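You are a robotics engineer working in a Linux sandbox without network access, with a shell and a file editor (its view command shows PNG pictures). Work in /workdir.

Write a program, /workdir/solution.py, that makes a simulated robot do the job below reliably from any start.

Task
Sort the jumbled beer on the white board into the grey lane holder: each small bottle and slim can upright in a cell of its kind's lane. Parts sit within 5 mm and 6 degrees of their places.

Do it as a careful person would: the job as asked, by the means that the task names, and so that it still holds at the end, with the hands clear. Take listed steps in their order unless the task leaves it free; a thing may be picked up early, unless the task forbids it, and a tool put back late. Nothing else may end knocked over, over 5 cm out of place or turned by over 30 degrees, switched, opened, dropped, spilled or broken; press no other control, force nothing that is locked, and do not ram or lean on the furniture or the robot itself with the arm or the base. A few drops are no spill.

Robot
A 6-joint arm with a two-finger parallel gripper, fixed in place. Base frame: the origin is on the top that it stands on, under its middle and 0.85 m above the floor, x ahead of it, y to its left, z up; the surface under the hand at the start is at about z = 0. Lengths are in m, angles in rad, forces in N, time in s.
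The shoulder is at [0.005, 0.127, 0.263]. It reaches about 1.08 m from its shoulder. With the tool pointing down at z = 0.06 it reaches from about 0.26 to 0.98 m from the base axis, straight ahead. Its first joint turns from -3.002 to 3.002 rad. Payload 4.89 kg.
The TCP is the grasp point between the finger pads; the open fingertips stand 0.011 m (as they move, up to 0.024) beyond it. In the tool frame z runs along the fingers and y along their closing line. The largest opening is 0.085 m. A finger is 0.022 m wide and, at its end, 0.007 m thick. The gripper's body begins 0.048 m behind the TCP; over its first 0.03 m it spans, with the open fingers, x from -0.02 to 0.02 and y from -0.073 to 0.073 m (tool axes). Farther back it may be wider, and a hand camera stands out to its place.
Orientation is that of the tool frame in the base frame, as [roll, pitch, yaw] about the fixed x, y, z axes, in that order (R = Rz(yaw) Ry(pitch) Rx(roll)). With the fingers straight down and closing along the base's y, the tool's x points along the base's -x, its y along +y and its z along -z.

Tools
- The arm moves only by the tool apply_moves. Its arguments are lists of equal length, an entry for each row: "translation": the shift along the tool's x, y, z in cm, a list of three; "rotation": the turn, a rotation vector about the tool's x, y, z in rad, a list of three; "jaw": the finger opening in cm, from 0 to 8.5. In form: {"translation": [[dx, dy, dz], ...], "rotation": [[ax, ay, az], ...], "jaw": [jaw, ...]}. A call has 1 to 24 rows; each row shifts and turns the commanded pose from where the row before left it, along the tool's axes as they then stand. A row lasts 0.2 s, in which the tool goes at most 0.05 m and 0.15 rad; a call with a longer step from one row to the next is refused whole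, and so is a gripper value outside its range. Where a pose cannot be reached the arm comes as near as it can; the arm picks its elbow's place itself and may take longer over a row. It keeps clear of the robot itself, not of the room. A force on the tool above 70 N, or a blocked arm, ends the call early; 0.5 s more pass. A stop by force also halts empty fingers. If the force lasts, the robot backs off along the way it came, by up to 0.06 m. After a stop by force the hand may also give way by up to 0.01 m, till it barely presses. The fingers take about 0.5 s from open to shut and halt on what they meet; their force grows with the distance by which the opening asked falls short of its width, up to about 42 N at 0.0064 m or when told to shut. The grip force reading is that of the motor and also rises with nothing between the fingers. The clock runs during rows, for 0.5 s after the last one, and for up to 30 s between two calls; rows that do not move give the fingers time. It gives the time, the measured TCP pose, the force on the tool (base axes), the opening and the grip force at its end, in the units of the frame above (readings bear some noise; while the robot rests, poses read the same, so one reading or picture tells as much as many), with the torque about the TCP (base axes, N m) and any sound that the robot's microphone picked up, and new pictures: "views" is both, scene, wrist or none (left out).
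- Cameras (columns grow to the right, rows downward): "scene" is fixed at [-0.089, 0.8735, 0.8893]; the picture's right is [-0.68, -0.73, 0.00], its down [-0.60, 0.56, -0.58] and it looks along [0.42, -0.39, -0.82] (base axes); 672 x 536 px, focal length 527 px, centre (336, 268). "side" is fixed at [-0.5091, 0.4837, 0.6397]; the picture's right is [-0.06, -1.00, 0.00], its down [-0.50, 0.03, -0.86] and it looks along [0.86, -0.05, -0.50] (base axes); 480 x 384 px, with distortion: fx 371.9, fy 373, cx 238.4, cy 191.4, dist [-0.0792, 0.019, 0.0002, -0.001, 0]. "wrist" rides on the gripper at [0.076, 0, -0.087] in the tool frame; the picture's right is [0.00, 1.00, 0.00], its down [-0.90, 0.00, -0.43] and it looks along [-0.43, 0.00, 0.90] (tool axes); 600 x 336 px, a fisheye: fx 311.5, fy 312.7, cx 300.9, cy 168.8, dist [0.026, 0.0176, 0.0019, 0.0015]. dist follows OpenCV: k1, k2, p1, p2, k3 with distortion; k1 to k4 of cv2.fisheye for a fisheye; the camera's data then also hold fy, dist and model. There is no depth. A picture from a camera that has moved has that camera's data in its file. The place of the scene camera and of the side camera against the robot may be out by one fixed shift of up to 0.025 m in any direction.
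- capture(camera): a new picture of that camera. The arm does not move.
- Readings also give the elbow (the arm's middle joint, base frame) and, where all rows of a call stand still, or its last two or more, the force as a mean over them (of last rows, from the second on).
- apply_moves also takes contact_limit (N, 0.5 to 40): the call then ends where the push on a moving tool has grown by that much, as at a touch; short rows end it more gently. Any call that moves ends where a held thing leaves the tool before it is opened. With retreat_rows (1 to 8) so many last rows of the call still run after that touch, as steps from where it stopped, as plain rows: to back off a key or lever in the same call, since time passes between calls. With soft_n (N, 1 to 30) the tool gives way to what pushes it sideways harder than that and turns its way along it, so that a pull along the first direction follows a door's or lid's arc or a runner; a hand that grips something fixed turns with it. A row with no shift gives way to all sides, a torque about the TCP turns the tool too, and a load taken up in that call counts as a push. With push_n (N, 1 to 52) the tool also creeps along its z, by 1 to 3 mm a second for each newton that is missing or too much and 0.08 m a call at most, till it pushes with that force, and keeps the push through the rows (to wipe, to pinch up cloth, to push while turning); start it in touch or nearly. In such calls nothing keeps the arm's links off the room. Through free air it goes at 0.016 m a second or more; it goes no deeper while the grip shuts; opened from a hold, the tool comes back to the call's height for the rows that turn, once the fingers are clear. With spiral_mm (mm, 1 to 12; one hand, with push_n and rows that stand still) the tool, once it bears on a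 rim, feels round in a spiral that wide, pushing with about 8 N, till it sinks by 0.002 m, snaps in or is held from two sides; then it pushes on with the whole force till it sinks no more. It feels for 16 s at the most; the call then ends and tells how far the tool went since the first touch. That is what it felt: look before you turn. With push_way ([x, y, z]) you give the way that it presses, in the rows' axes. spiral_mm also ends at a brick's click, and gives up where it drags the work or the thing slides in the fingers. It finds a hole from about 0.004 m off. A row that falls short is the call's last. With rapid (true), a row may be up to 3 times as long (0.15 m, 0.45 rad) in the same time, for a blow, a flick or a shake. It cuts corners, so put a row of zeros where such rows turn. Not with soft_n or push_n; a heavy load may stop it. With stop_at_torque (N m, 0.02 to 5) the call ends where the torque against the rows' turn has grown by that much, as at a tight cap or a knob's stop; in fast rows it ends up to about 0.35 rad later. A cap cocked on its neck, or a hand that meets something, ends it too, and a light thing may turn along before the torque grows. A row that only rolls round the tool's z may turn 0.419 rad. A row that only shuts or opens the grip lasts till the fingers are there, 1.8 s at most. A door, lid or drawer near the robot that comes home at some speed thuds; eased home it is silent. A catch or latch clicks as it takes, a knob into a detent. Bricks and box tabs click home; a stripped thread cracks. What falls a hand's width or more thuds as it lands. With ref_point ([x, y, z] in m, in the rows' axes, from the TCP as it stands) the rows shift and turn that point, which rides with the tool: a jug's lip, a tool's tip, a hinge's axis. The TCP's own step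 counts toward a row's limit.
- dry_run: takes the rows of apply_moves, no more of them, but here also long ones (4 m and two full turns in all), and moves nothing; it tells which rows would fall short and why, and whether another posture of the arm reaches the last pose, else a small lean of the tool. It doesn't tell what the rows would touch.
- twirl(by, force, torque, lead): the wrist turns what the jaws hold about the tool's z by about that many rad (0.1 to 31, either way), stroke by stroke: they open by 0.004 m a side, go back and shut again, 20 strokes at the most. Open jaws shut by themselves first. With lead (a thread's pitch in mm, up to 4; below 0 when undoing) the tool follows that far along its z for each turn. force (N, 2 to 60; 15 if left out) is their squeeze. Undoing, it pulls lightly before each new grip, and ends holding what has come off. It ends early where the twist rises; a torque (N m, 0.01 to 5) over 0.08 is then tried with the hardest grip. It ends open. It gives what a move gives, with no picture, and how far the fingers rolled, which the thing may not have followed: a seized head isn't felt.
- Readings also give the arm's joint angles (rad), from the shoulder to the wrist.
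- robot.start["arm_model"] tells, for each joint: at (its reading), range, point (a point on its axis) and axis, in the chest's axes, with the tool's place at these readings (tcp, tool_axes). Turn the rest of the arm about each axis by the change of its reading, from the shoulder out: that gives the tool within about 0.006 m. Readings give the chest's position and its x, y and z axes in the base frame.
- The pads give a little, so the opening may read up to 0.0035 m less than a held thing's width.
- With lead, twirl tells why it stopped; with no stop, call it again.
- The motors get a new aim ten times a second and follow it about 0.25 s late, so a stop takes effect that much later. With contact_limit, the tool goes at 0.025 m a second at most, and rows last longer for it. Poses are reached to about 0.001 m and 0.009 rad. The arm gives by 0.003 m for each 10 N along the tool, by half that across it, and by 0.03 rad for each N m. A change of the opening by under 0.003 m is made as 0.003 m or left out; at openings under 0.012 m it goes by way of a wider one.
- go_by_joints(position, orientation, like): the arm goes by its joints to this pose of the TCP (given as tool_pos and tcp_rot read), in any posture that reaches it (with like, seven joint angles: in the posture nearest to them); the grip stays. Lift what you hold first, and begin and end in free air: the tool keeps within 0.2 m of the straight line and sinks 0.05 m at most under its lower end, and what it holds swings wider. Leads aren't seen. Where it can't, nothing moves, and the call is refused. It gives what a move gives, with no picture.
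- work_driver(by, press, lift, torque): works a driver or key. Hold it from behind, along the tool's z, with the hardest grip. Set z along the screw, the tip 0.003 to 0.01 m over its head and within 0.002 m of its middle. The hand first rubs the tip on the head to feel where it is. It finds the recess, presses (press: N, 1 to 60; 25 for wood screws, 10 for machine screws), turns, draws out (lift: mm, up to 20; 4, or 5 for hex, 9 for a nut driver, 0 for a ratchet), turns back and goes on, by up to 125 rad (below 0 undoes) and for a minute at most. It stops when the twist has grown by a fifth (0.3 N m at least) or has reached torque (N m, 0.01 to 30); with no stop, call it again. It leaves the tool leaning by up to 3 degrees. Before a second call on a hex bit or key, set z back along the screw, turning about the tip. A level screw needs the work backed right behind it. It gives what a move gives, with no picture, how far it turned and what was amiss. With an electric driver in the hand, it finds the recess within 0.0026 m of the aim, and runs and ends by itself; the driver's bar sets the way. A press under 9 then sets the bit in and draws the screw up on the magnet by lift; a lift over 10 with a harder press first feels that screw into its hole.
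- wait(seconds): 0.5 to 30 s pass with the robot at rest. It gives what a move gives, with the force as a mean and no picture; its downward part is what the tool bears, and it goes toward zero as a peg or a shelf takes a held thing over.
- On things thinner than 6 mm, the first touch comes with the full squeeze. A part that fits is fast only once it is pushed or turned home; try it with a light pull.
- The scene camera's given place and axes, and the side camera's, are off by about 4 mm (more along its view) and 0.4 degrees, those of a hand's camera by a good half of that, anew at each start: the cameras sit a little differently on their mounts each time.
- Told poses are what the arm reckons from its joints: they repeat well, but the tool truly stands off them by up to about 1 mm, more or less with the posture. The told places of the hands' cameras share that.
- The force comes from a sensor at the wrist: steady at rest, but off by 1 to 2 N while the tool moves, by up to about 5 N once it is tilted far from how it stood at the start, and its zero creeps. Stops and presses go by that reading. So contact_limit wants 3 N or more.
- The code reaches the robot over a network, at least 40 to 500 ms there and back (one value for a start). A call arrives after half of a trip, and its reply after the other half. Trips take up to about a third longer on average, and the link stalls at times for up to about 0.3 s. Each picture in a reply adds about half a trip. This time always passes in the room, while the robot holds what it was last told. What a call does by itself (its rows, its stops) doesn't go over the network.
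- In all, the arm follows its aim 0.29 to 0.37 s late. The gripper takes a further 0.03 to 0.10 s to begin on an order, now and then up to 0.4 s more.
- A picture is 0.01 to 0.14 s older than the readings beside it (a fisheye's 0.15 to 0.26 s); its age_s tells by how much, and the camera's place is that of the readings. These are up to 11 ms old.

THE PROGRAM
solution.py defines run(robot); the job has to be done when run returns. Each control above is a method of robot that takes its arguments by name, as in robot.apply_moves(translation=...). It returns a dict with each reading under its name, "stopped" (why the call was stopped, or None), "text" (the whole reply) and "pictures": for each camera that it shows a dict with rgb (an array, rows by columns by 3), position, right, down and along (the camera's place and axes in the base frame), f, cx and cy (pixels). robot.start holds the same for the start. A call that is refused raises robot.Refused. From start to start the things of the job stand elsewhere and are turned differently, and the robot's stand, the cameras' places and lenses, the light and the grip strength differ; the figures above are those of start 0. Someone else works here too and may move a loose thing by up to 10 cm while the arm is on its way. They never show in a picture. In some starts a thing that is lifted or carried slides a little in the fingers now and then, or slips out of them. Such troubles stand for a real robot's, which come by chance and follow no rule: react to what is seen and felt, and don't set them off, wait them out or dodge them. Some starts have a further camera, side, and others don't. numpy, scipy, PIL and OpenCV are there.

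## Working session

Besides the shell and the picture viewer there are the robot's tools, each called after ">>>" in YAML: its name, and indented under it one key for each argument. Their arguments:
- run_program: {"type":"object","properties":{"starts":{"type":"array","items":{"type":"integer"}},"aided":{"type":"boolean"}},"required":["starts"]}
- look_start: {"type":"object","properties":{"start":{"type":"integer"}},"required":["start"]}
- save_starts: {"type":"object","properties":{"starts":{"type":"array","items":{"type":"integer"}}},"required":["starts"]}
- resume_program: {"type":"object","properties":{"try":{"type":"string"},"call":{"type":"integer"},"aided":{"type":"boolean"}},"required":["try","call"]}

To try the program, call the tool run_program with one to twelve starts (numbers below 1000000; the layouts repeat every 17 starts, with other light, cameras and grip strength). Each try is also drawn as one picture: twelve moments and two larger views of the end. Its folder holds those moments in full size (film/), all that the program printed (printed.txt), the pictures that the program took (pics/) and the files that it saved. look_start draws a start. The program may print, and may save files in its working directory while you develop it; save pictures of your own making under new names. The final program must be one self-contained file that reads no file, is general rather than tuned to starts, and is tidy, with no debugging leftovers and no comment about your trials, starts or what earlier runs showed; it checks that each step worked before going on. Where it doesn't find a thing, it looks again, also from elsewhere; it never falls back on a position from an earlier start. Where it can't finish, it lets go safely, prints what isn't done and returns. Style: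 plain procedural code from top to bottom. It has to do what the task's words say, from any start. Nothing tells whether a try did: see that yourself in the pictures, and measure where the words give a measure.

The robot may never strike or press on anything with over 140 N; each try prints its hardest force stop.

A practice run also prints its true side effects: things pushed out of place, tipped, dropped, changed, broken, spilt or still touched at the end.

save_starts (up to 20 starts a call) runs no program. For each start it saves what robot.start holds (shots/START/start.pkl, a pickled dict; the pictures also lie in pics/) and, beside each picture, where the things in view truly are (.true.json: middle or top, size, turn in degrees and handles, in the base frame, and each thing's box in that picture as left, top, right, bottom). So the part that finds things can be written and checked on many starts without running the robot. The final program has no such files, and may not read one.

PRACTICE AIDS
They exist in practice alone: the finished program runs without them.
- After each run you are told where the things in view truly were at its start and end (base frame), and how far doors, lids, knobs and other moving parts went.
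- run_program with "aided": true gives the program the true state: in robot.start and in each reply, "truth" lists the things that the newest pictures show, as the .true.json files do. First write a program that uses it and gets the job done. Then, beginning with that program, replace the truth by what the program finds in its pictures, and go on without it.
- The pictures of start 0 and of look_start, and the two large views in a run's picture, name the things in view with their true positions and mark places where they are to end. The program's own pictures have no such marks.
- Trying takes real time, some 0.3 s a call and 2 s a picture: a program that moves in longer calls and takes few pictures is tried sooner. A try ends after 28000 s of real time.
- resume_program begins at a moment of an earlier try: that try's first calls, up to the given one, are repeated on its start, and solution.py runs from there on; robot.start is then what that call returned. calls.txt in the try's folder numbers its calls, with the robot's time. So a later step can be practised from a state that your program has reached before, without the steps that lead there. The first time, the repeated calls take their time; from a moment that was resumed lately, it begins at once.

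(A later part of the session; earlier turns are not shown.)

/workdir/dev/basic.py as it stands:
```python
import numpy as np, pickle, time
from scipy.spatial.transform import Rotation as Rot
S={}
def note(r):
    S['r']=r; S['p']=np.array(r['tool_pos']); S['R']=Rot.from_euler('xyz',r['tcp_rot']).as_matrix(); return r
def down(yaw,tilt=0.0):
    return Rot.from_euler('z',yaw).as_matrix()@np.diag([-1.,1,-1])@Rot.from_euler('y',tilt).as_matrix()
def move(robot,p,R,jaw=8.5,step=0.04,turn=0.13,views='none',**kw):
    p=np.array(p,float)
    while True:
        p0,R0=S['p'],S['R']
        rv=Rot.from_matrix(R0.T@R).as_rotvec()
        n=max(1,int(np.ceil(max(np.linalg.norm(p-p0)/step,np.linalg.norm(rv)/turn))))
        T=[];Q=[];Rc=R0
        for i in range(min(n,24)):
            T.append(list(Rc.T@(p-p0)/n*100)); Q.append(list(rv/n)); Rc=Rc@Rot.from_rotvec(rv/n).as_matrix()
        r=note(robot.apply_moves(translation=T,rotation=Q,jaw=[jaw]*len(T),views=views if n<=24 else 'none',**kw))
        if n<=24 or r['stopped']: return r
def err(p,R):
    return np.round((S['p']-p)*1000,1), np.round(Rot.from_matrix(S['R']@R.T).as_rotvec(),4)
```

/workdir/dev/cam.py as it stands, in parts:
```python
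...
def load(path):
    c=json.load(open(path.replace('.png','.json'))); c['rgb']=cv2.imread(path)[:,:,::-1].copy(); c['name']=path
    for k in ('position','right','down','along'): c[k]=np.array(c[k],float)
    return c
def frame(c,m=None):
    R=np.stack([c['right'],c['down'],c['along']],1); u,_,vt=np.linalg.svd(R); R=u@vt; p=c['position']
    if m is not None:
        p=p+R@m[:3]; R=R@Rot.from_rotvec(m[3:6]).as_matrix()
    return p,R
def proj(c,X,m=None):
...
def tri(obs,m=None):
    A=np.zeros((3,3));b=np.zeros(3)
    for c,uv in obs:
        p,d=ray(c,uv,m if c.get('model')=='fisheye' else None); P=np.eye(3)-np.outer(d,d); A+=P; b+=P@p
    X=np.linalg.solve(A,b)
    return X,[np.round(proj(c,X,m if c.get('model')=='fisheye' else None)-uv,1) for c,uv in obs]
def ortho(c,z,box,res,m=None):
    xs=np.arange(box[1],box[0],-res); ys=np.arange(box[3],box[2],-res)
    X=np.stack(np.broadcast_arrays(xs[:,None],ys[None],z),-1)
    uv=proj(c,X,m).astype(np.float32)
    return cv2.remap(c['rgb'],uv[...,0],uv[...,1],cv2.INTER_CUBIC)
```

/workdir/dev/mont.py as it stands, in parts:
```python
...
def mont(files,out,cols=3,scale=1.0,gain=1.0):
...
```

View /tmp/a.png

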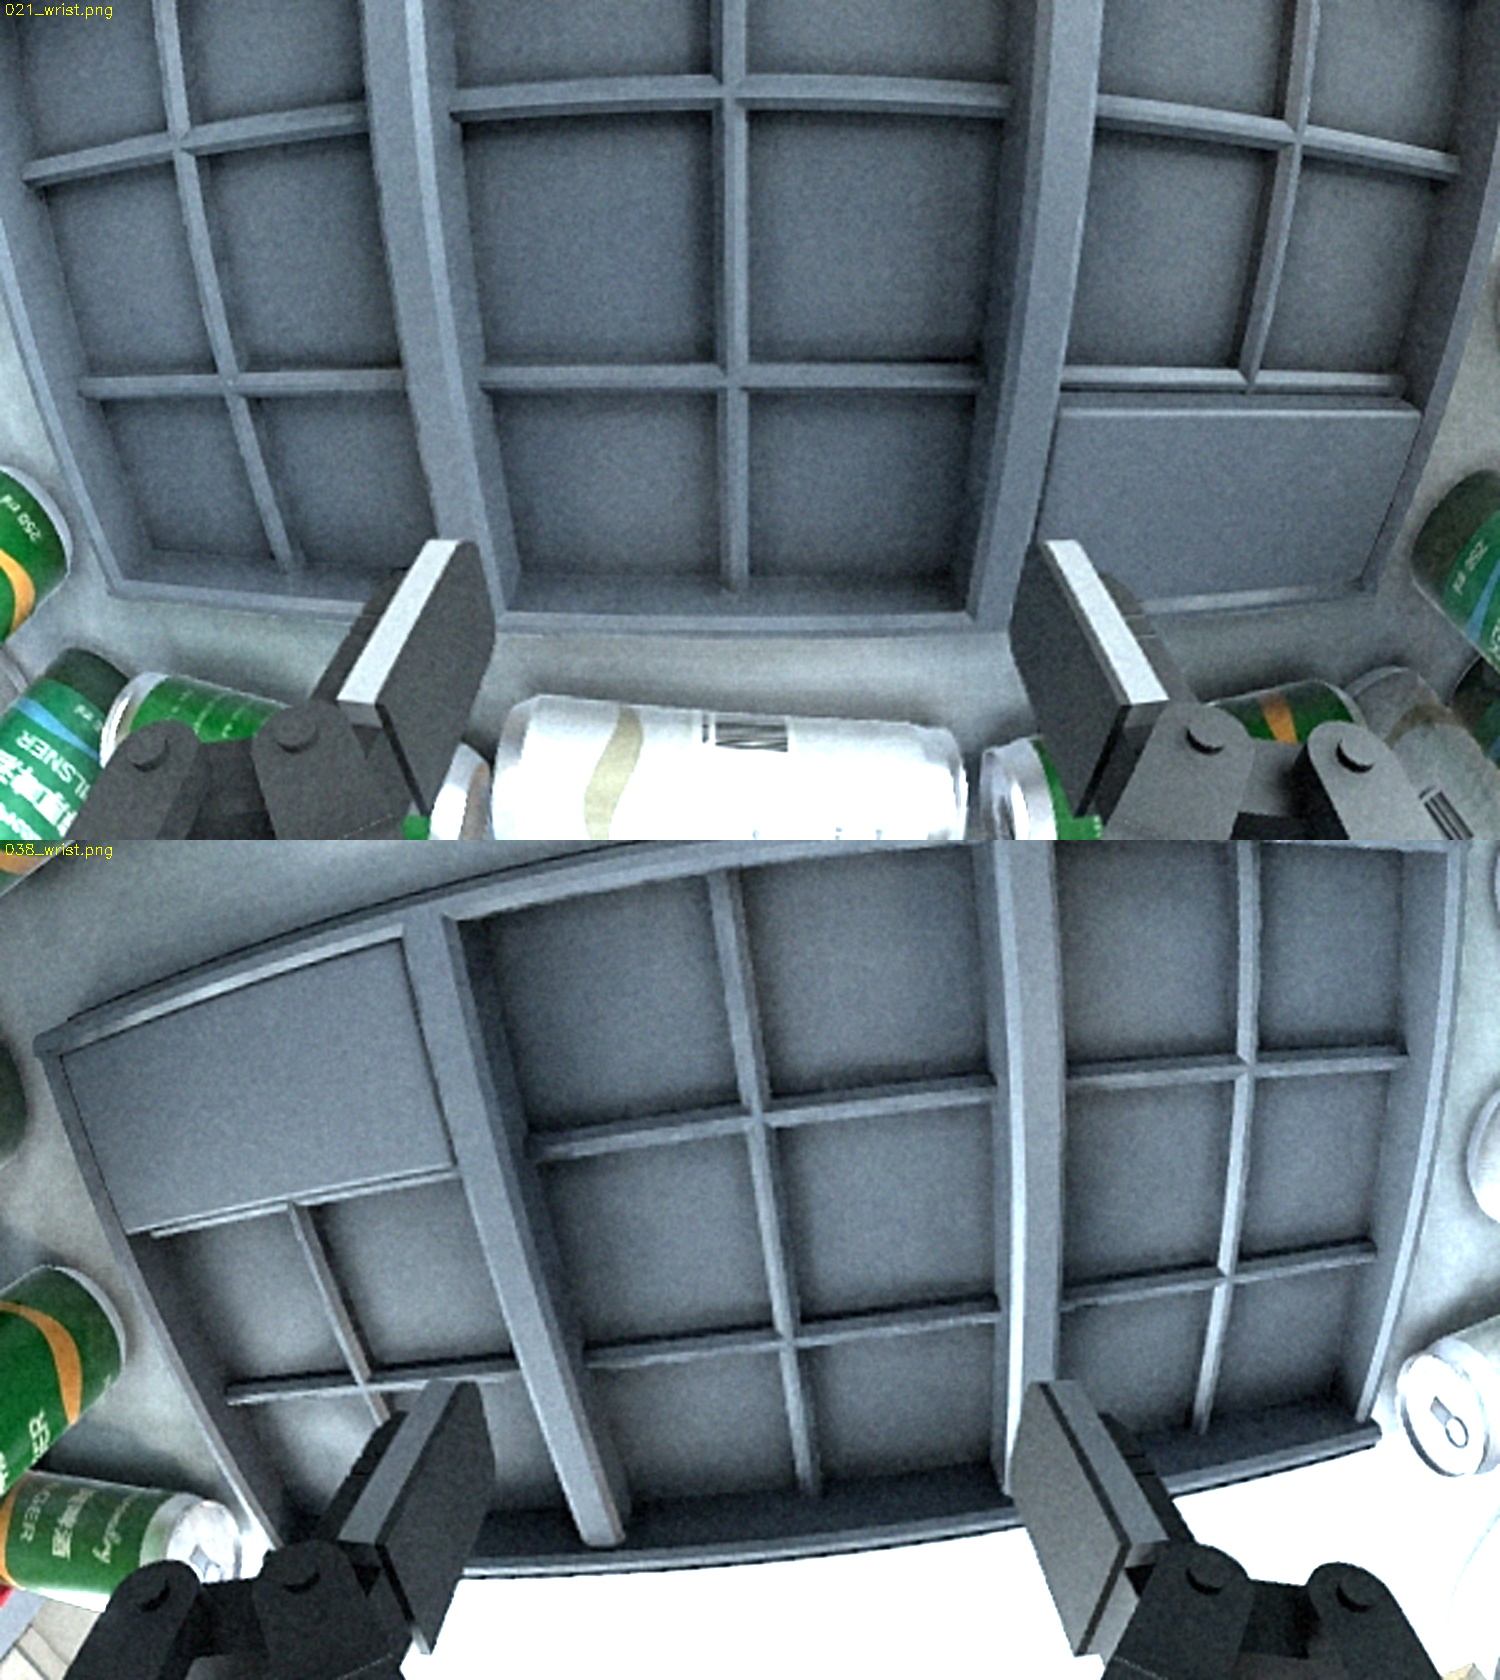

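```bash
cd /workdir; cat > /tmp/t.py <<'EOF'
import sys; sys.path.insert(0,'/workdir/dev')
from cam import *; from mont import mont
D='/workdir/runs/003_start14/pics/'
names=['002','004','007','016','018','021','023','026','029','035','038','041','043','046']
C=[load(D+n+'_wrist.png') for n in names]
from scipy.ndimage import gaussian_filter, map_coordinates
G=[]
for c in C:
    g=np.log(c['rgb'].mean(2)+5.0); G.append(gaussian_filter(g,0.8)-gaussian_filter(g,5))
ims=[ortho(c,0.022,(0.13,0.39,0.25,0.71),0.0007)[:,:,::-1] for c in [C[i] for i in (0,3,7,8,9,13)]]
mont(ims,'/tmp/a.png',2,1,2.0)
EOF
python3 /tmp/t.py
```

```text
(no output)
```

View /tmp/a.png

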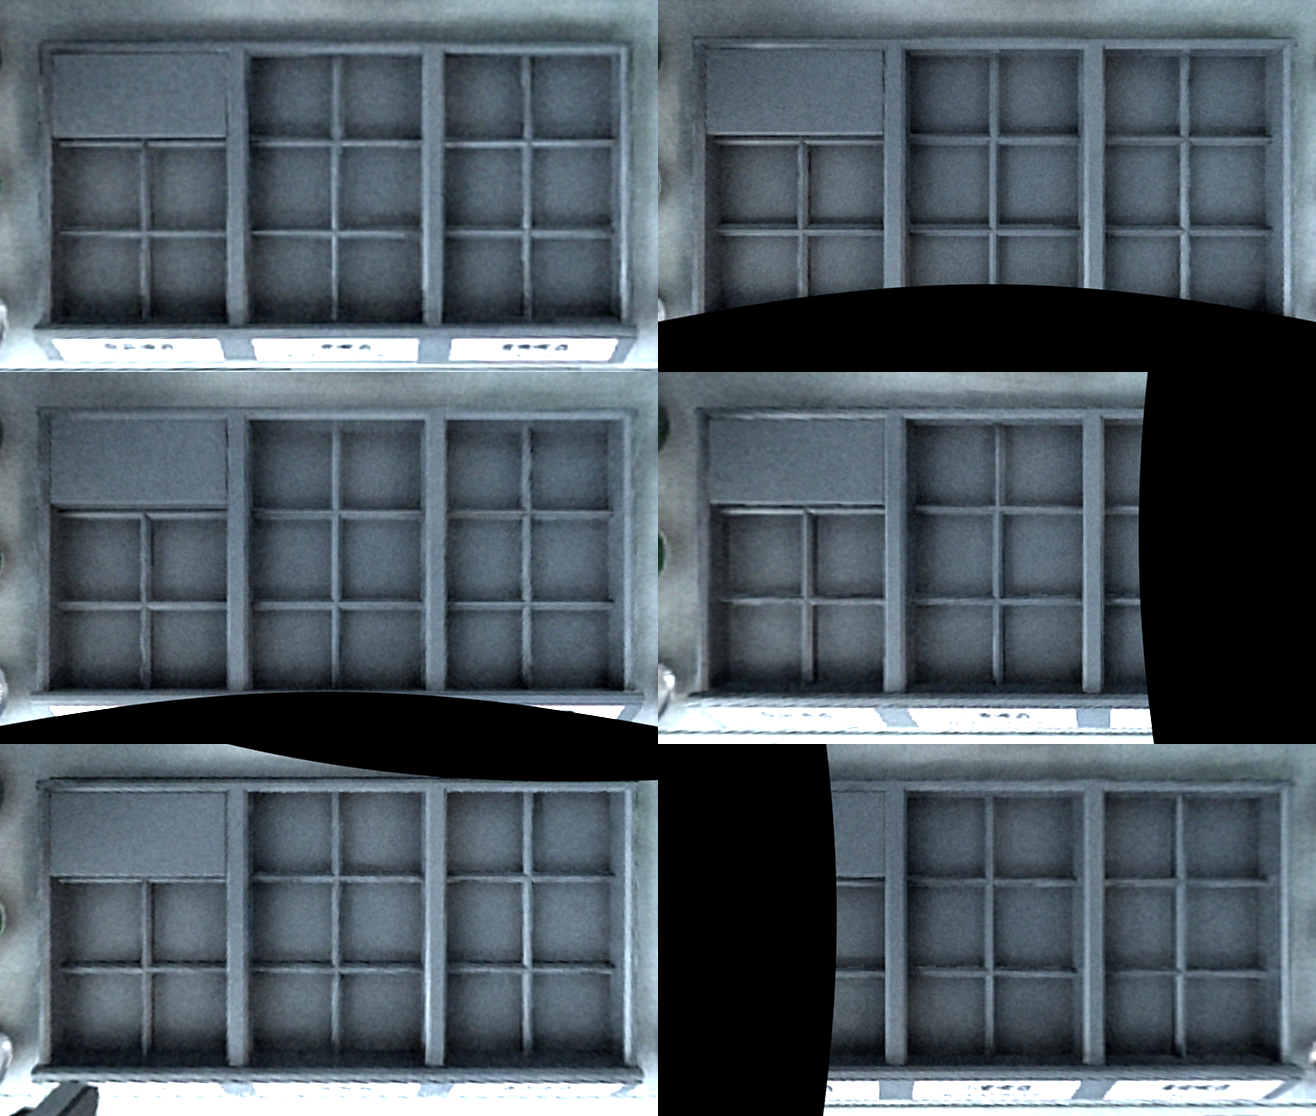

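```bash
cd /workdir; cat > /tmp/t.py <<'EOF'
import sys; sys.path.insert(0,'/workdir/dev')
from cam import *; from mont import mont
D='/workdir/runs/003_start14/pics/'
names=['002','004','007','016','018','021','023','026','029','035','038','041','043','046']
C=[load(D+n+'_wrist.png') for n in names]
from scipy.ndimage import gaussian_filter, map_coordinates
pts=[(0.227,0.608),(0.227,0.475),(0.29,0.475),(0.227,0.341),(0.29,0.341)]
obs=[]
res=0.0004
def peak(prof):
    k=gaussian_filter(prof,3)-gaussian_filter(prof,12); i=np.argmax(k[20:-20])+20
    return i+0.5*(k[i-1]-k[i+1])/(k[i-1]-2*k[i]+k[i+1]),k[i]
for ci,c in enumerate(C):
    for pi,(x,y) in enumerate(pts):
        uv=proj(c,np.array([[x+a,y+b,0.022] for a in(-.016,.016) for b in (-.016,.016)]))
        if uv[:,1].min()<0 or uv[:,1].max()>215 or uv[:,0].min()<0 or uv[:,0].max()>599: continue
        g=np.log(ortho(c,0.022,(x-.016,x+.016,y-.016,y+.016),res).mean(2)+5)
        i,s1=peak(g.mean(1)); j,s2=peak(g.mean(0))
        obs.append((ci,pi,proj(c,[x+.016-i*res,y+.016-j*res,0.022])))
def f(p):
    P=p[6:].reshape(-1,3)
    return np.concatenate([proj(C[ci],P[pi],p[:6])-uv for ci,pi,uv in obs]+[p[:3]/0.003*0.5,p[3:6]/0.005*0.5])
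r=least_squares(f,np.r_[np.zeros(6),np.array([(x,y,0.022) for x,y in pts]).ravel()],loss='soft_l1',f_scale=0.7)
print(np.round(r.x[:6],4)); print(np.round(r.x[6:].reshape(-1,3),4)); print(len(obs),np.std(r.fun))
for o,e in zip(obs,r.fun.reshape(-1,2)): print(names[o[0]],o[1],np.round(e,1),end=' | ')
np.save('/workdir/dev/m14.npy',r.x[:6])
EOF
python3 /tmp/t.py
```

```text
[-0.0001 -0.0014  0.0018 -0.009   0.0002  0.0006]
[[0.2294 0.6092 0.0214]
 [0.2295 0.476  0.0204]
 [0.2935 0.4759 0.0203]
 [0.2295 0.3422 0.0207]
 [0.2934 0.3418 0.0202]]
56 0.3484704363400379
002 0 [ 0.3 -0.1] | 002 1 [-0.2 -0.1] | 002 2 [0.3 0.6] | 002 3 [-0.1 -0.2] | 002 4 [0.2 0.7] | 004 0 [ 0.5 -0.2] | 004 1 [ 0.4 -0.2] | 004 2 [0.3 0.2] | 004 3 [ 0.6 -0.3] | 004 4 [ 0.4 -0.1] | 007 0 [-0.4 -0.2] | 007 1 [-0.1  0.1] | 007 2 [-0.2  0.6] | 007 3 [-0.4  0.1] | 007 4 [-0.1 -0. ] | 016 0 [-0.3 -0.3] | 016 1 [-0.1  0.4] | 016 2 [ 0.3 -0.3] | 016 3 [-0.5  0.3] | 016 4 [-0.5 -0.4] | 018 0 [ 0.5 -0.5] | 018 1 [-0.3 -0.4] | 018 2 [0.2 0.5] | 021 0 [-0.6  0.5] | 021 1 [ 0.  -0.8] | 021 2 [-0.5 -0.3] | 021 3 [ 0.2 -0.1] | 021 4 [0.7 0.2] | 023 1 [-0.4  0.5] | 023 2 [-0.7  0.6] | 023 3 [ 0.2 -0.5] | 023 4 [-0.2  0.2] | 026 0 [-0.1  0.7] | 026 1 [0.1 0.1] | 026 2 [ 0.1 -0.2] | 026 3 [-0.  -0.2] | 026 4 [ 0.2 -0.5] | 029 1 [-0.2  0.1] | 029 2 [0.4 0.5] | 035 0 [-0.   0.3] | 035 1 [-0.2 -0.1] | 035 2 [-0.1  0.1] | 035 3 [-0.  -0.2] | 035 4 [ 0.3 -0.1] | 038 2 [0.2 0.3] | 038 3 [ 0.1 -0.4] | 038 4 [0.3 0. ] | 041 1 [-0.2  0.1] | 041 2 [ 0.  -0.2] | 043 0 [-0.1  0.5] | 043 1 [0.1 0.3] | 043 2 [ 0.1 -0.1] | 043 3 [0.  0.6] | 043 4 [ 0.1 -0.8] | 046 1 [-0.2 -0.3] | 046 2 [-0.3 -0.2] | 
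```

```bash
cd /workdir; cat > /tmp/t.py <<'EOF'
import sys; sys.path.insert(0,'/workdir/dev')
from cam import *; from mont import mont
D='/workdir/runs/003_start14/pics/'
m=np.load('/workdir/dev/m14.npy')
from scipy.ndimage import gaussian_filter, map_coordinates
def sl(names,axis,a0,a1,b0,b1,z0=0.0,z1=0.06,res=0.0002):
    a=np.arange(a0,a1,res); z=np.arange(z1,z0,-res); acc=np.zeros((len(z),len(a))); cnt=acc+1e-9
    for n in names:
        c=load(D+n+'_wrist.png'); g=np.log(c['rgb'].mean(2)+5).astype(np.float32); s=0; ok=True
        for b in np.linspace(b0,b1,25):
            X=np.stack(np.broadcast_arrays(*((a[None],b) if axis==0 else (b,a[None])),z[:,None]),-1)
            uv=proj(c,X,m).astype(np.float32); s=s+cv2.remap(g,uv[...,0],uv[...,1],cv2.INTER_CUBIC,borderMode=cv2.BORDER_REPLICATE)/25
        e=np.abs(gaussian_filter(s,1,order=(0,1))); acc+=np.minimum(e,0.02)
    im=np.clip(acc/acc.max()*300,0,255).astype(np.uint8); im=cv2.cvtColor(im,cv2.COLOR_GRAY2BGR)
    for t in np.arange(np.ceil(a0*100),a1*100): u=int((t/100-a0)/res); cv2.line(im,(u,0),(u,6),(0,255,255)); cv2.putText(im,'%d'%t,(u-8,18),0,0.4,(0,255,255))
    for t in np.arange(np.ceil(z0*100),z1*100): v=int((z1-t/100)/res); cv2.line(im,(0,v),(im.shape[1],v),(0,90,0)); cv2.putText(im,'%d'%t,(2,v),0,0.4,(0,255,255))
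    return im
A=sl(['016','018','021','023','026','004','007','002'],1,0.26,0.56,0.245,0.28)
B=sl(['016','018','021','023','026','004','007','002'],1,0.44,0.74,0.245,0.28)
Cc=sl(['002','016','029','041','035','038','026','046','011'],0,0.11,0.41,0.435,0.465)
Dd=sl(['011','009','014','052','029','041','016','049'],0,0.42,0.72,0.39,0.40,-0.02,0.05)
mont([A,B,Cc,Dd],'/tmp/a.png',1)
EOF
python3 /tmp/t.py
```

```text
(no output)
```

View /tmp/a.png

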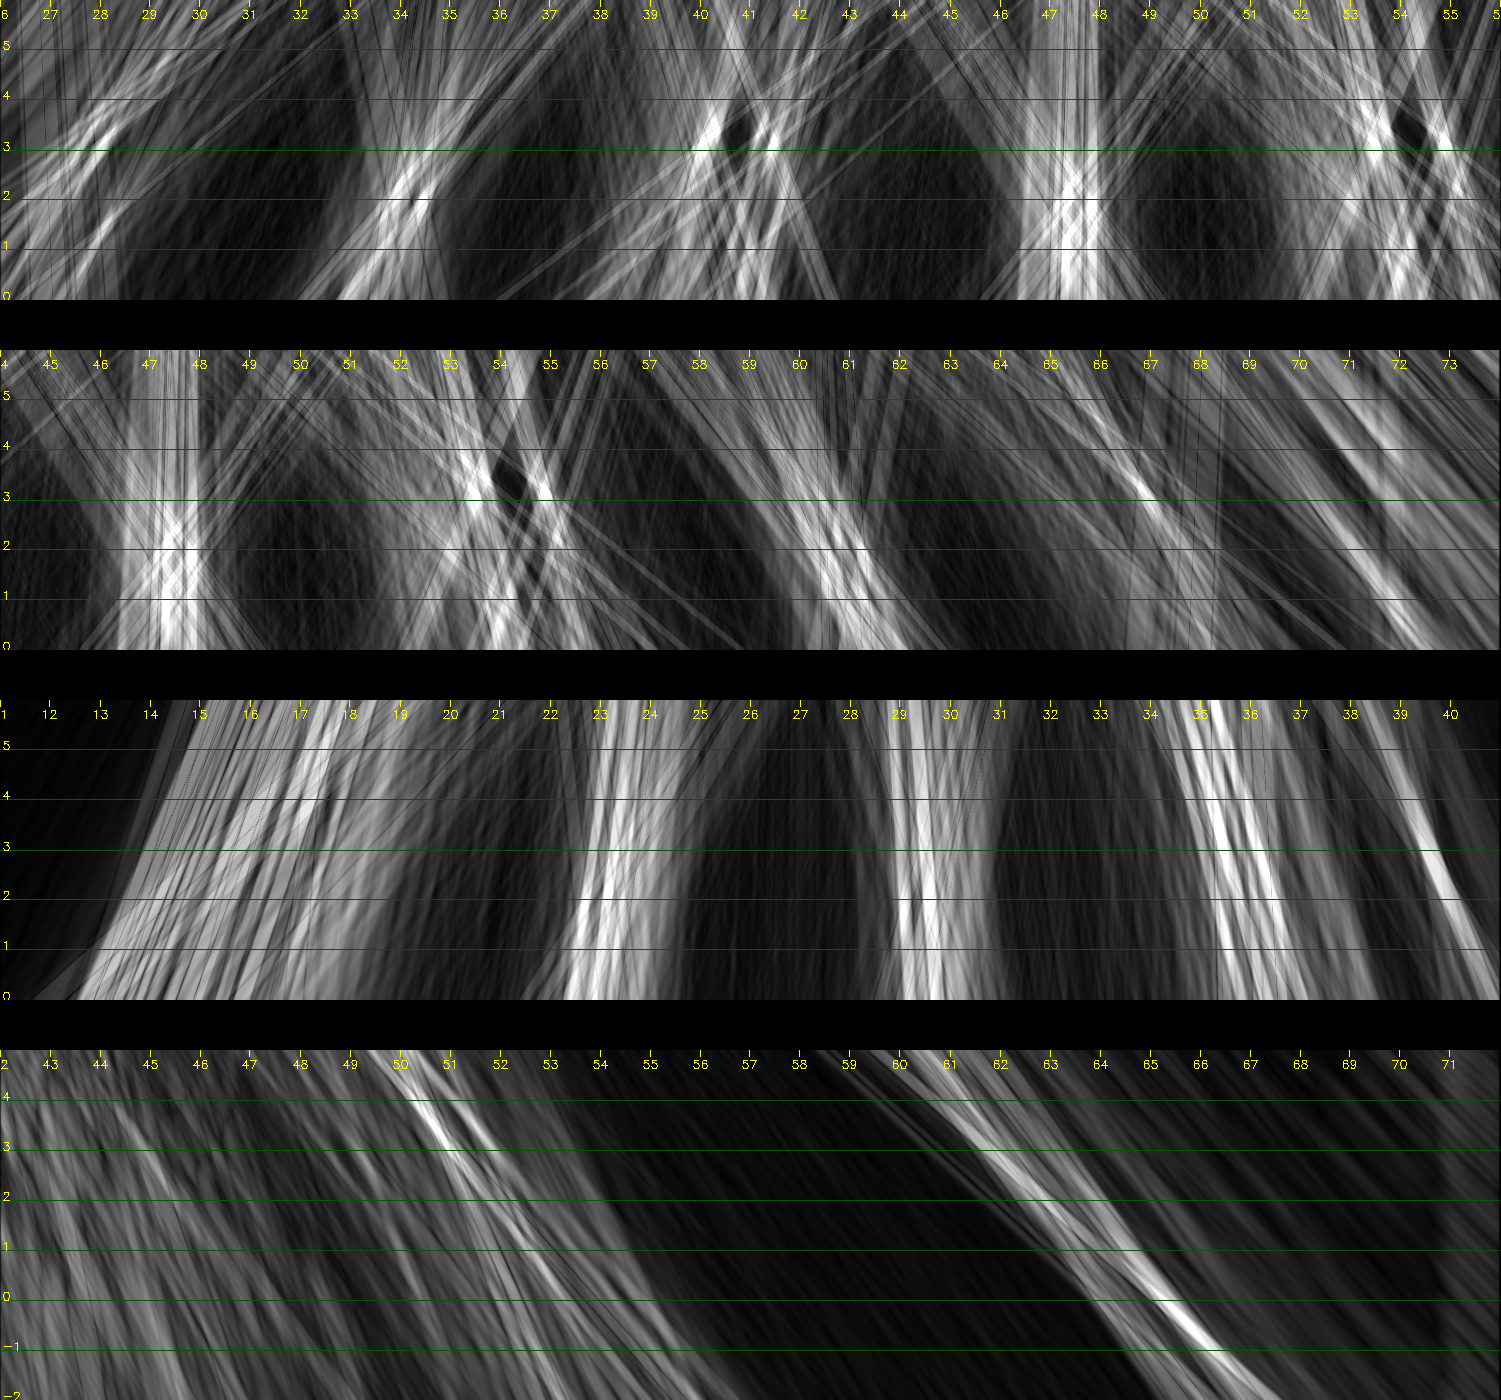

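```bash
cd /workdir; cat > /tmp/t.py <<'EOF'
import sys; sys.path.insert(0,'/workdir/dev')
from cam import *; from mont import mont
D='/workdir/runs/003_start14/pics/'
def grid(f,s=2,gain=1.6):
    im=cv2.resize(cv2.imread(f),None,fx=s,fy=s,interpolation=cv2.INTER_CUBIC); im=np.clip(im*gain,0,255).astype(np.uint8)
    return im
mont([grid(D+n+'_wrist.png',1.5) for n in ['007','032','009','049','004','014']],'/tmp/a.png',2)
EOF
python3 /tmp/t.py
```

```text
(no output)
```

View /tmp/a.png

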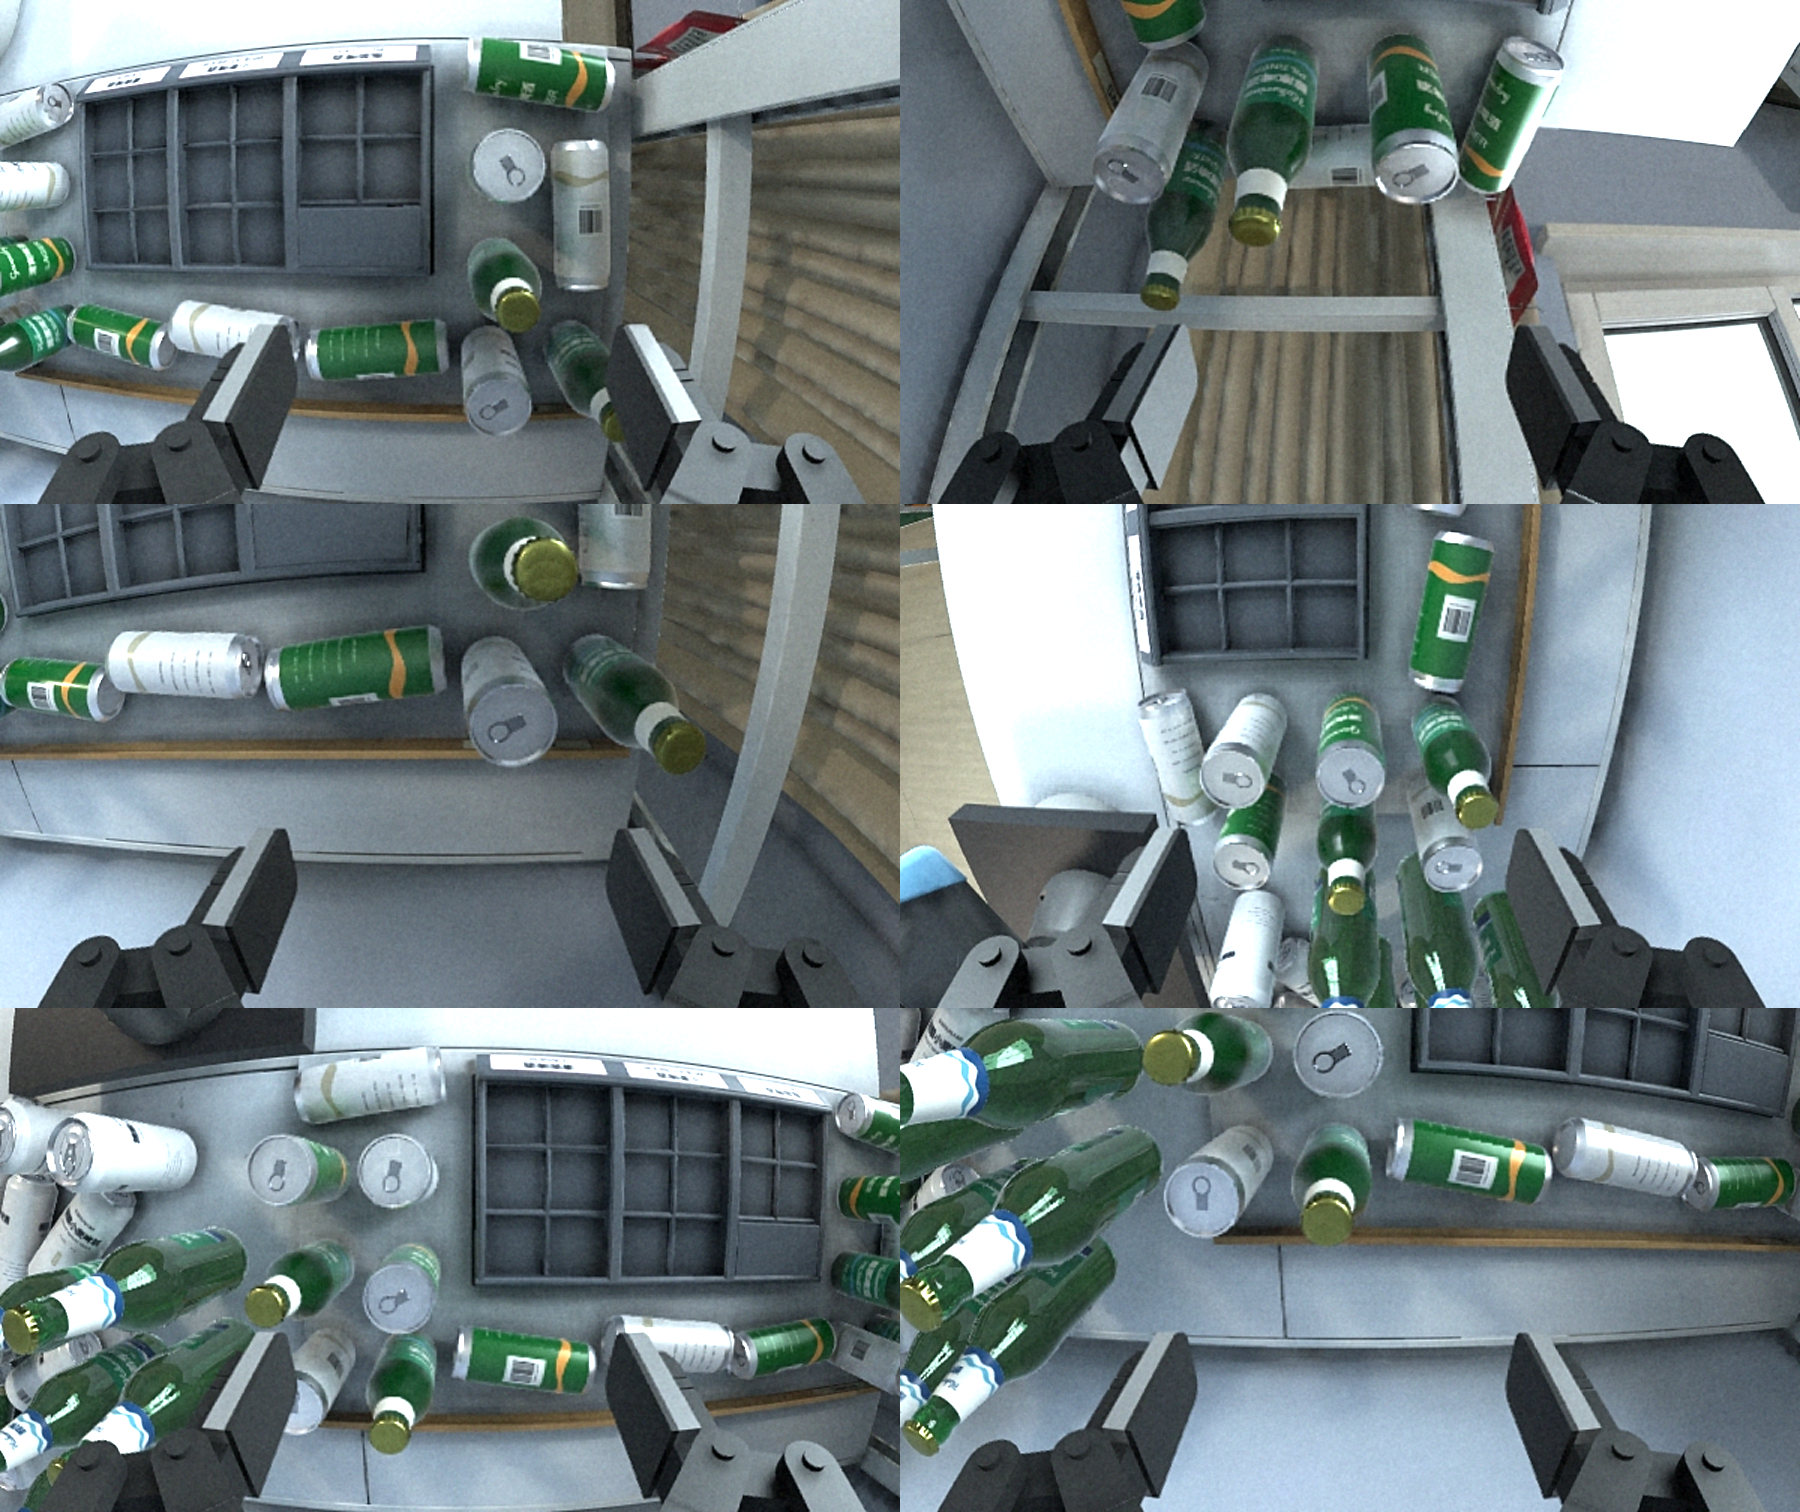

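```bash
cd /workdir; cat > /tmp/t.py <<'EOF'
import sys; sys.path.insert(0,'/workdir/dev')
from cam import *; from mont import mont
np.set_printoptions(precision=4,suppress=True)
D='/workdir/runs/003_start14/pics/'
m=np.load('/workdir/dev/m14.npy')
T={'007':(0,0),'032':(900,0),'009':(0,504),'049':(900,504),'004':(0,1008),'014':(900,1008)}
def t(name,*o):
    print(name,*tri([(load(D+n+'_wrist.png'),(np.array([u,v])-T[n]+0.5)/1.5-0.5) for n,u,v in o],m))
t('bar inner bottom',('007',707,120),('032',1440,297))
t('bar outer top',('007',752,115),('032',1445,331))
t('bar back',('009',700,897),('032',1025,292))
t('upright base',('007',629,142),('032',1430,200))
t('tall cap',('004',20,1330),('014',922,1305))
t('cap',('004',265,1307),('014',1168,1058),('049',1346,897))
t('cap2',('009',680,750),('032',1160,295))
t('batten end',('014',1213,1243),('049',1502,824))
t('seam back',('014',1283,1336),('049',1597,766))
# scene-camera resection from can tops and caps
import json
for s in (4,14,12,2,3,7):
    c=load(f'/workdir/shots/{s}/pics/000_scene.png')
    im=cv2.resize(c['rgb'][:,:,::-1],None,fx=1.4,fy=1.4,interpolation=cv2.INTER_CUBIC)
EOF
python3 /tmp/t.py
cat > dev/wire.py <<'EOF'
from cam import *
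def wire(c,boxes,m=None,s=1.5,gain=1.4,pts=()):
    im=cv2.resize(c['rgb'][:,:,::-1],None,fx=s,fy=s,interpolation=cv2.INTER_CUBIC); im=np.clip(im*gain,0,255).astype(np.uint8)
    p,R=frame(c,m)
    for b in boxes:
        lo,hi=np.array(b[0::2]),np.array(b[1::2])
        for ax in range(3):
            for i in (0,1):
                for j in (0,1):
                    X=np.zeros((60,3)); X[:,ax]=np.linspace(lo[ax],hi[ax],60); o=[k for k in range(3) if k!=ax]
                    X[:,o[0]]=(lo,hi)[i][o[0]]; X[:,o[1]]=(lo,hi)[j][o[1]]
                    q=(X-p)@R; X=X[q[:,2]>0.3*np.linalg.norm(q,axis=1)]
                    if len(X)>1: cv2.polylines(im,[np.round(((proj(c,X,m)+.5)*s-.5)*8).astype(np.int32)],False,(0,0,255),1,cv2.LINE_AA,3)
    for X in pts: cv2.circle(im,tuple(np.round((proj(c,X,m)+.5)*s-.5).astype(int)),2,(255,0,255),-1)
    return im
def resect(c,path):
    th=json.load(open(path.replace('.png','.true.json')))['things']
    def f(m):
        e=[]
        for o in th:
            if o['tilt']!=0: continue
            Rz=Rot.from_euler('z',o['yaw'],degrees=True).as_matrix()
            X=np.array([[a,b,d] for a in(-.5,.5) for b in(-.5,.5) for d in(-.5,.5)])*o['size']@Rz.T+o['centre']
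            uv=proj(c,X,m); b=np.array(o['box'],float)
            if b.min()>1 and b[2]<c['rgb'].shape[1]-2 and b[3]<c['rgb'].shape[0]-2: e+=list(np.r_[uv.min(0),uv.max(0)]-b)
        return np.r_[e,m[:3]/0.02,m[3:]/0.01]
    r=least_squares(f,np.zeros(6),loss='soft_l1'); return r.x,np.std(r.fun)
EOF
```

```text
bar inner bottom [0.2224 0.8942 0.1362] [array([0.1, 0.9]), array([ 0.8, -0.1])]
bar outer top [0.2164 0.9235 0.1552] [array([-0.1, -0.4]), array([-0.3,  0. ])]
bar back [0.6105 0.8939 0.1367] [array([-8.2, 12.3]), array([11.7,  0.3])]
upright base [0.2322 0.8586 0.0556] [array([-0.4, -2.1]), array([-2.1,  0.3])]
tall cap [0.2218 0.4672 0.6067] [array([1918.6, -256.5]), array([2517. , -265.7])]
cap [0.3471 0.1256 0.1791] [array([ 0.1, -0.7]), array([ 0.3, -0.1]), array([0.6, 0.4])]
cap2 [0.4413 0.8219 0.1775] [array([ 0.3, -0.9]), array([-0.7,  0. ])]
batten end [0.5175 0.0905 0.0294] [array([-0. ,  0.3]), array([-0.2, -0.1])]
seam back [ 0.6421  0.1446 -0.0041] [array([ 0.1, -0.8]), array([0.6, 0.3])]
```

```bash
cd /workdir; cat > /tmp/t.py <<'EOF'
import sys; sys.path.insert(0,'/workdir/dev')
from wire import *; from mont import mont
np.set_printoptions(precision=4,suppress=True)
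boxes=[(0.14,0.515,0.09,0.865,0,0.009),(0.22,0.62,0.894,0.924,0.136,0.156),(0.135,0.22,0.89,0.93,-0.1,0.8),(0.135,0.65,-0.5,0.9,-0.02,0),(-0.06,0.18,-0.12,0.12,0.085,0.1),(0.3,0.6,-0.2,0.04,0,0.29)]
ims=[]
for s in (4,5,12,2):
    p=f'/workdir/shots/{s}/pics/000_scene.png'; c=load(p); m,e=resect(c,p); print(s,m,e)
    ims.append(wire(c,boxes,m,1.4))
mont(ims,'/tmp/a.png',2)
EOF
python3 /tmp/t.py
```

```text
4 [ 0.0138 -0.0789 -0.0892 -0.0689 -0.0206  0.0254] 7.2568646476061485
5 [ 0.0044 -0.009  -0.0227 -0.0065 -0.0004  0.0036] 6.13532073202682
12 [ 0.022  -0.0056 -0.0377 -0.0084 -0.0227  0.0012] 6.182202911613364
2 [ 0.0148 -0.0864 -0.0393 -0.0743 -0.0101 -0.0026] 4.6674448996373545
```

View /tmp/a.png

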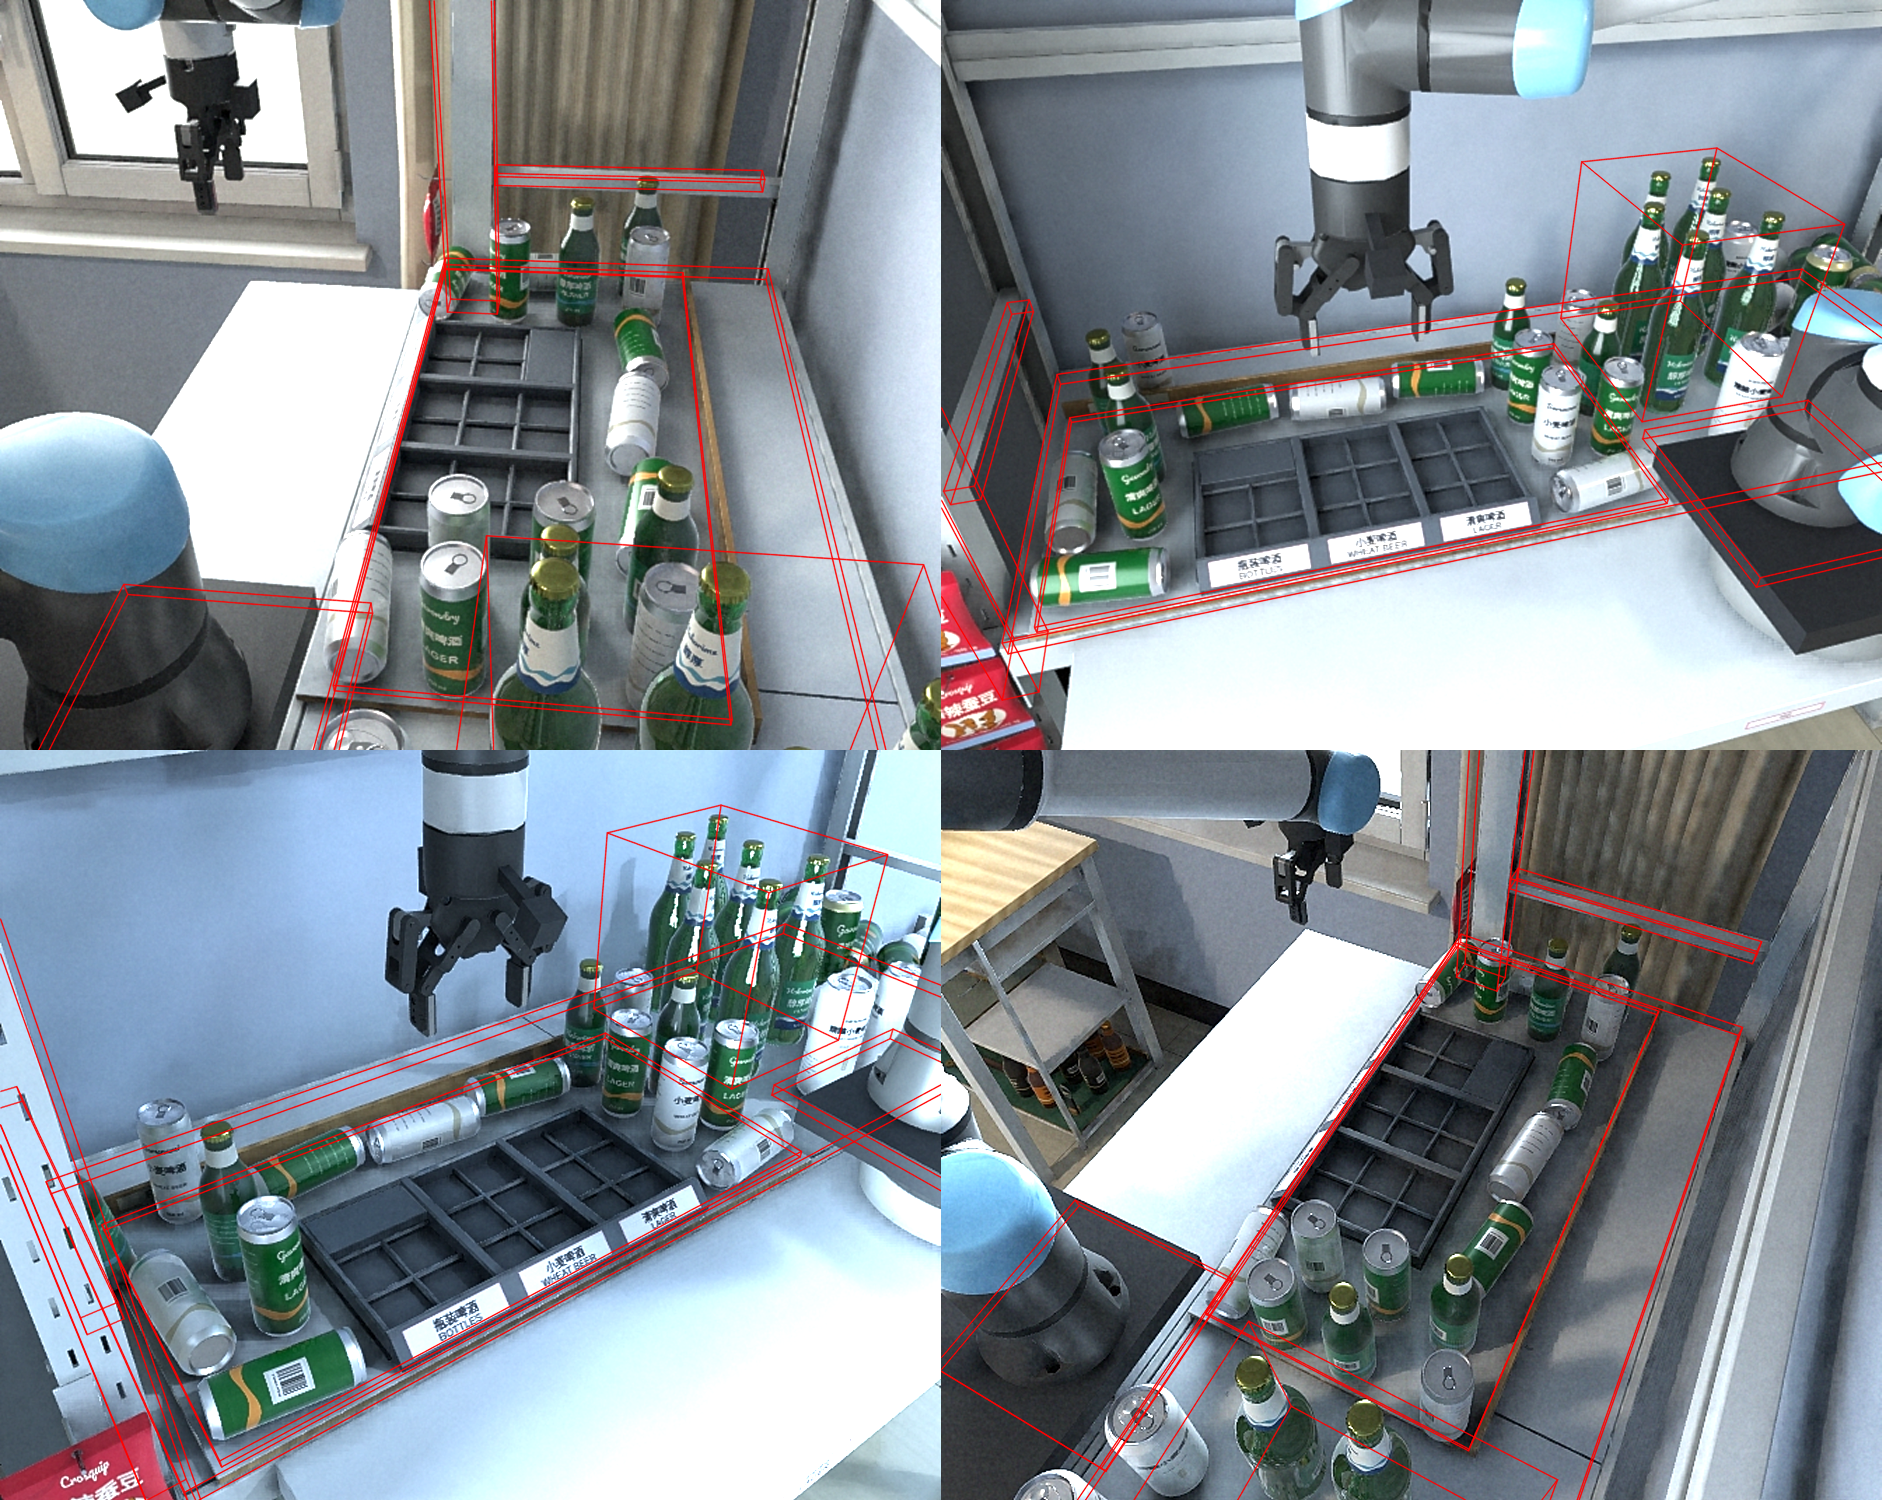

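```bash
cd /workdir; cat dev/basic.py > solution.py; cat >> solution.py <<'EOF'
def run(robot):
    note(robot.start)
    def P(tag,r): print(tag,{k:v for k,v in r.items() if k not in('pictures','text','truth','elbow','chest position','chest axes')})
    def shot(p,yaw,tilt,scene=False):
        R=down(yaw,tilt)
        r=move(robot,p,R)
        print(p,yaw,tilt,err(np.array(p),R),r['stopped'])
        r=robot.capture(camera='wrist')
    shot([0.35,0.30,0.38],-1.57,-0.4)
    shot([0.50,0.25,0.38],-1.57,-0.4)
    shot([0.22,0.30,0.38],-1.57,-0.3)
    shot([0.22,0.30,0.28],-2.2,-0.3)
    shot([0.10,0.40,0.25],-1.57,-0.3)
    shot([0.10,0.60,0.30],0,-0.9)
    shot([0.35,0.40,0.35],0,-1.1)
    shot([0.35,0.60,0.35],0.8,-1.1)
    shot([0.20,0.70,0.30],1.57,-0.3)
    shot([0.0,0.70,0.30],1.0,-0.3)
    # can
    R=down(np.pi/4)
    move(robot,[0.259,0.21,0.26],R)
    P('above',move(robot,[0.259,0.21,0.19],R,jaw=7.5,views='wrist'))
    P('down',move(robot,[0.259,0.21,0.133],R,jaw=7.5,step=0.02,views='wrist'))
    P('shut',note(robot.apply_moves(translation=[[0,0,0]],rotation=[[0,0,0]],jaw=[0])))
    P('wait',note(robot.wait(seconds=0.5)))
    P('lift',move(robot,[0.259,0.21,0.20],R,jaw=0,step=0.02,views='both'))
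    P('wait',note(robot.wait(seconds=0.5)))
    P('over',move(robot,[0.3255,0.5075,0.20],R,jaw=0,step=0.03,views='both'))
    P('near',move(robot,[0.3255,0.5075,0.165],R,jaw=0,step=0.03))
    P('set',move(robot,[0.3255,0.5075,0.125],R,jaw=0,step=0.004,contact_limit=6,views='wrist'))
    P('wait',note(robot.wait(seconds=0.5)))
    P('open',note(robot.apply_moves(translation=[[0,0,0]],rotation=[[0,0,0]],jaw=[6.4])))
    P('up',move(robot,S['p']+[0,0,0.12],R,jaw=6.4,step=0.02,views='both'))
    # bottle
    R=down(0)
    P('above',move(robot,[0.354,0.741,0.25],R,jaw=5.5,views='wrist'))
    P('down',move(robot,[0.354,0.741,0.18],R,jaw=5.5,step=0.02,views='wrist'))
    P('shut',note(robot.apply_moves(translation=[[0,0,0]],rotation=[[0,0,0]],jaw=[0])))
    P('wait',note(robot.wait(seconds=0.5)))
    P('lift',move(robot,[0.354,0.741,0.25],R,jaw=0,step=0.02,views='both'))
    P('wait',note(robot.wait(seconds=0.5)))
    P('over',move(robot,[0.2615,0.578,0.25],R,jaw=0,step=0.03,views='both'))
    P('near',move(robot,[0.2615,0.578,0.212],R,jaw=0,step=0.03))
    P('set',move(robot,[0.2615,0.578,0.17],R,jaw=0,step=0.004,contact_limit=6,views='wrist'))
    P('wait',note(robot.wait(seconds=0.5)))
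    P('open',note(robot.apply_moves(translation=[[0,0,0]],rotation=[[0,0,0]],jaw=[5])))
    r=move(robot,S['p']+[0,0,0.12],R,jaw=5,step=0.02,views='both');P('up',r); print(r['text'][:600])
    # do rows add to the commanded or to the measured pose?
    for i in range(8):
        r=note(robot.apply_moves(translation=[[0.03,0,0]],rotation=[[0,0,0]],jaw=[5])); print(r['tool_pos'],r['tcp_rot'],r['time_s'])
    for i in range(4):
        r=note(robot.apply_moves(translation=[[0,0,0]],rotation=[[0,0,0]],jaw=[5])); print(r['tool_pos'],r['tcp_rot'],r['time_s'])
    print(robot.dry_run(translation=[[0,0,5],[0,-100,0]],rotation=[[0,0,0]]*2,jaw=[5,5]))
    for t in r.get('truth',[]): print(t)
EOF
```

```text
(no output)
```

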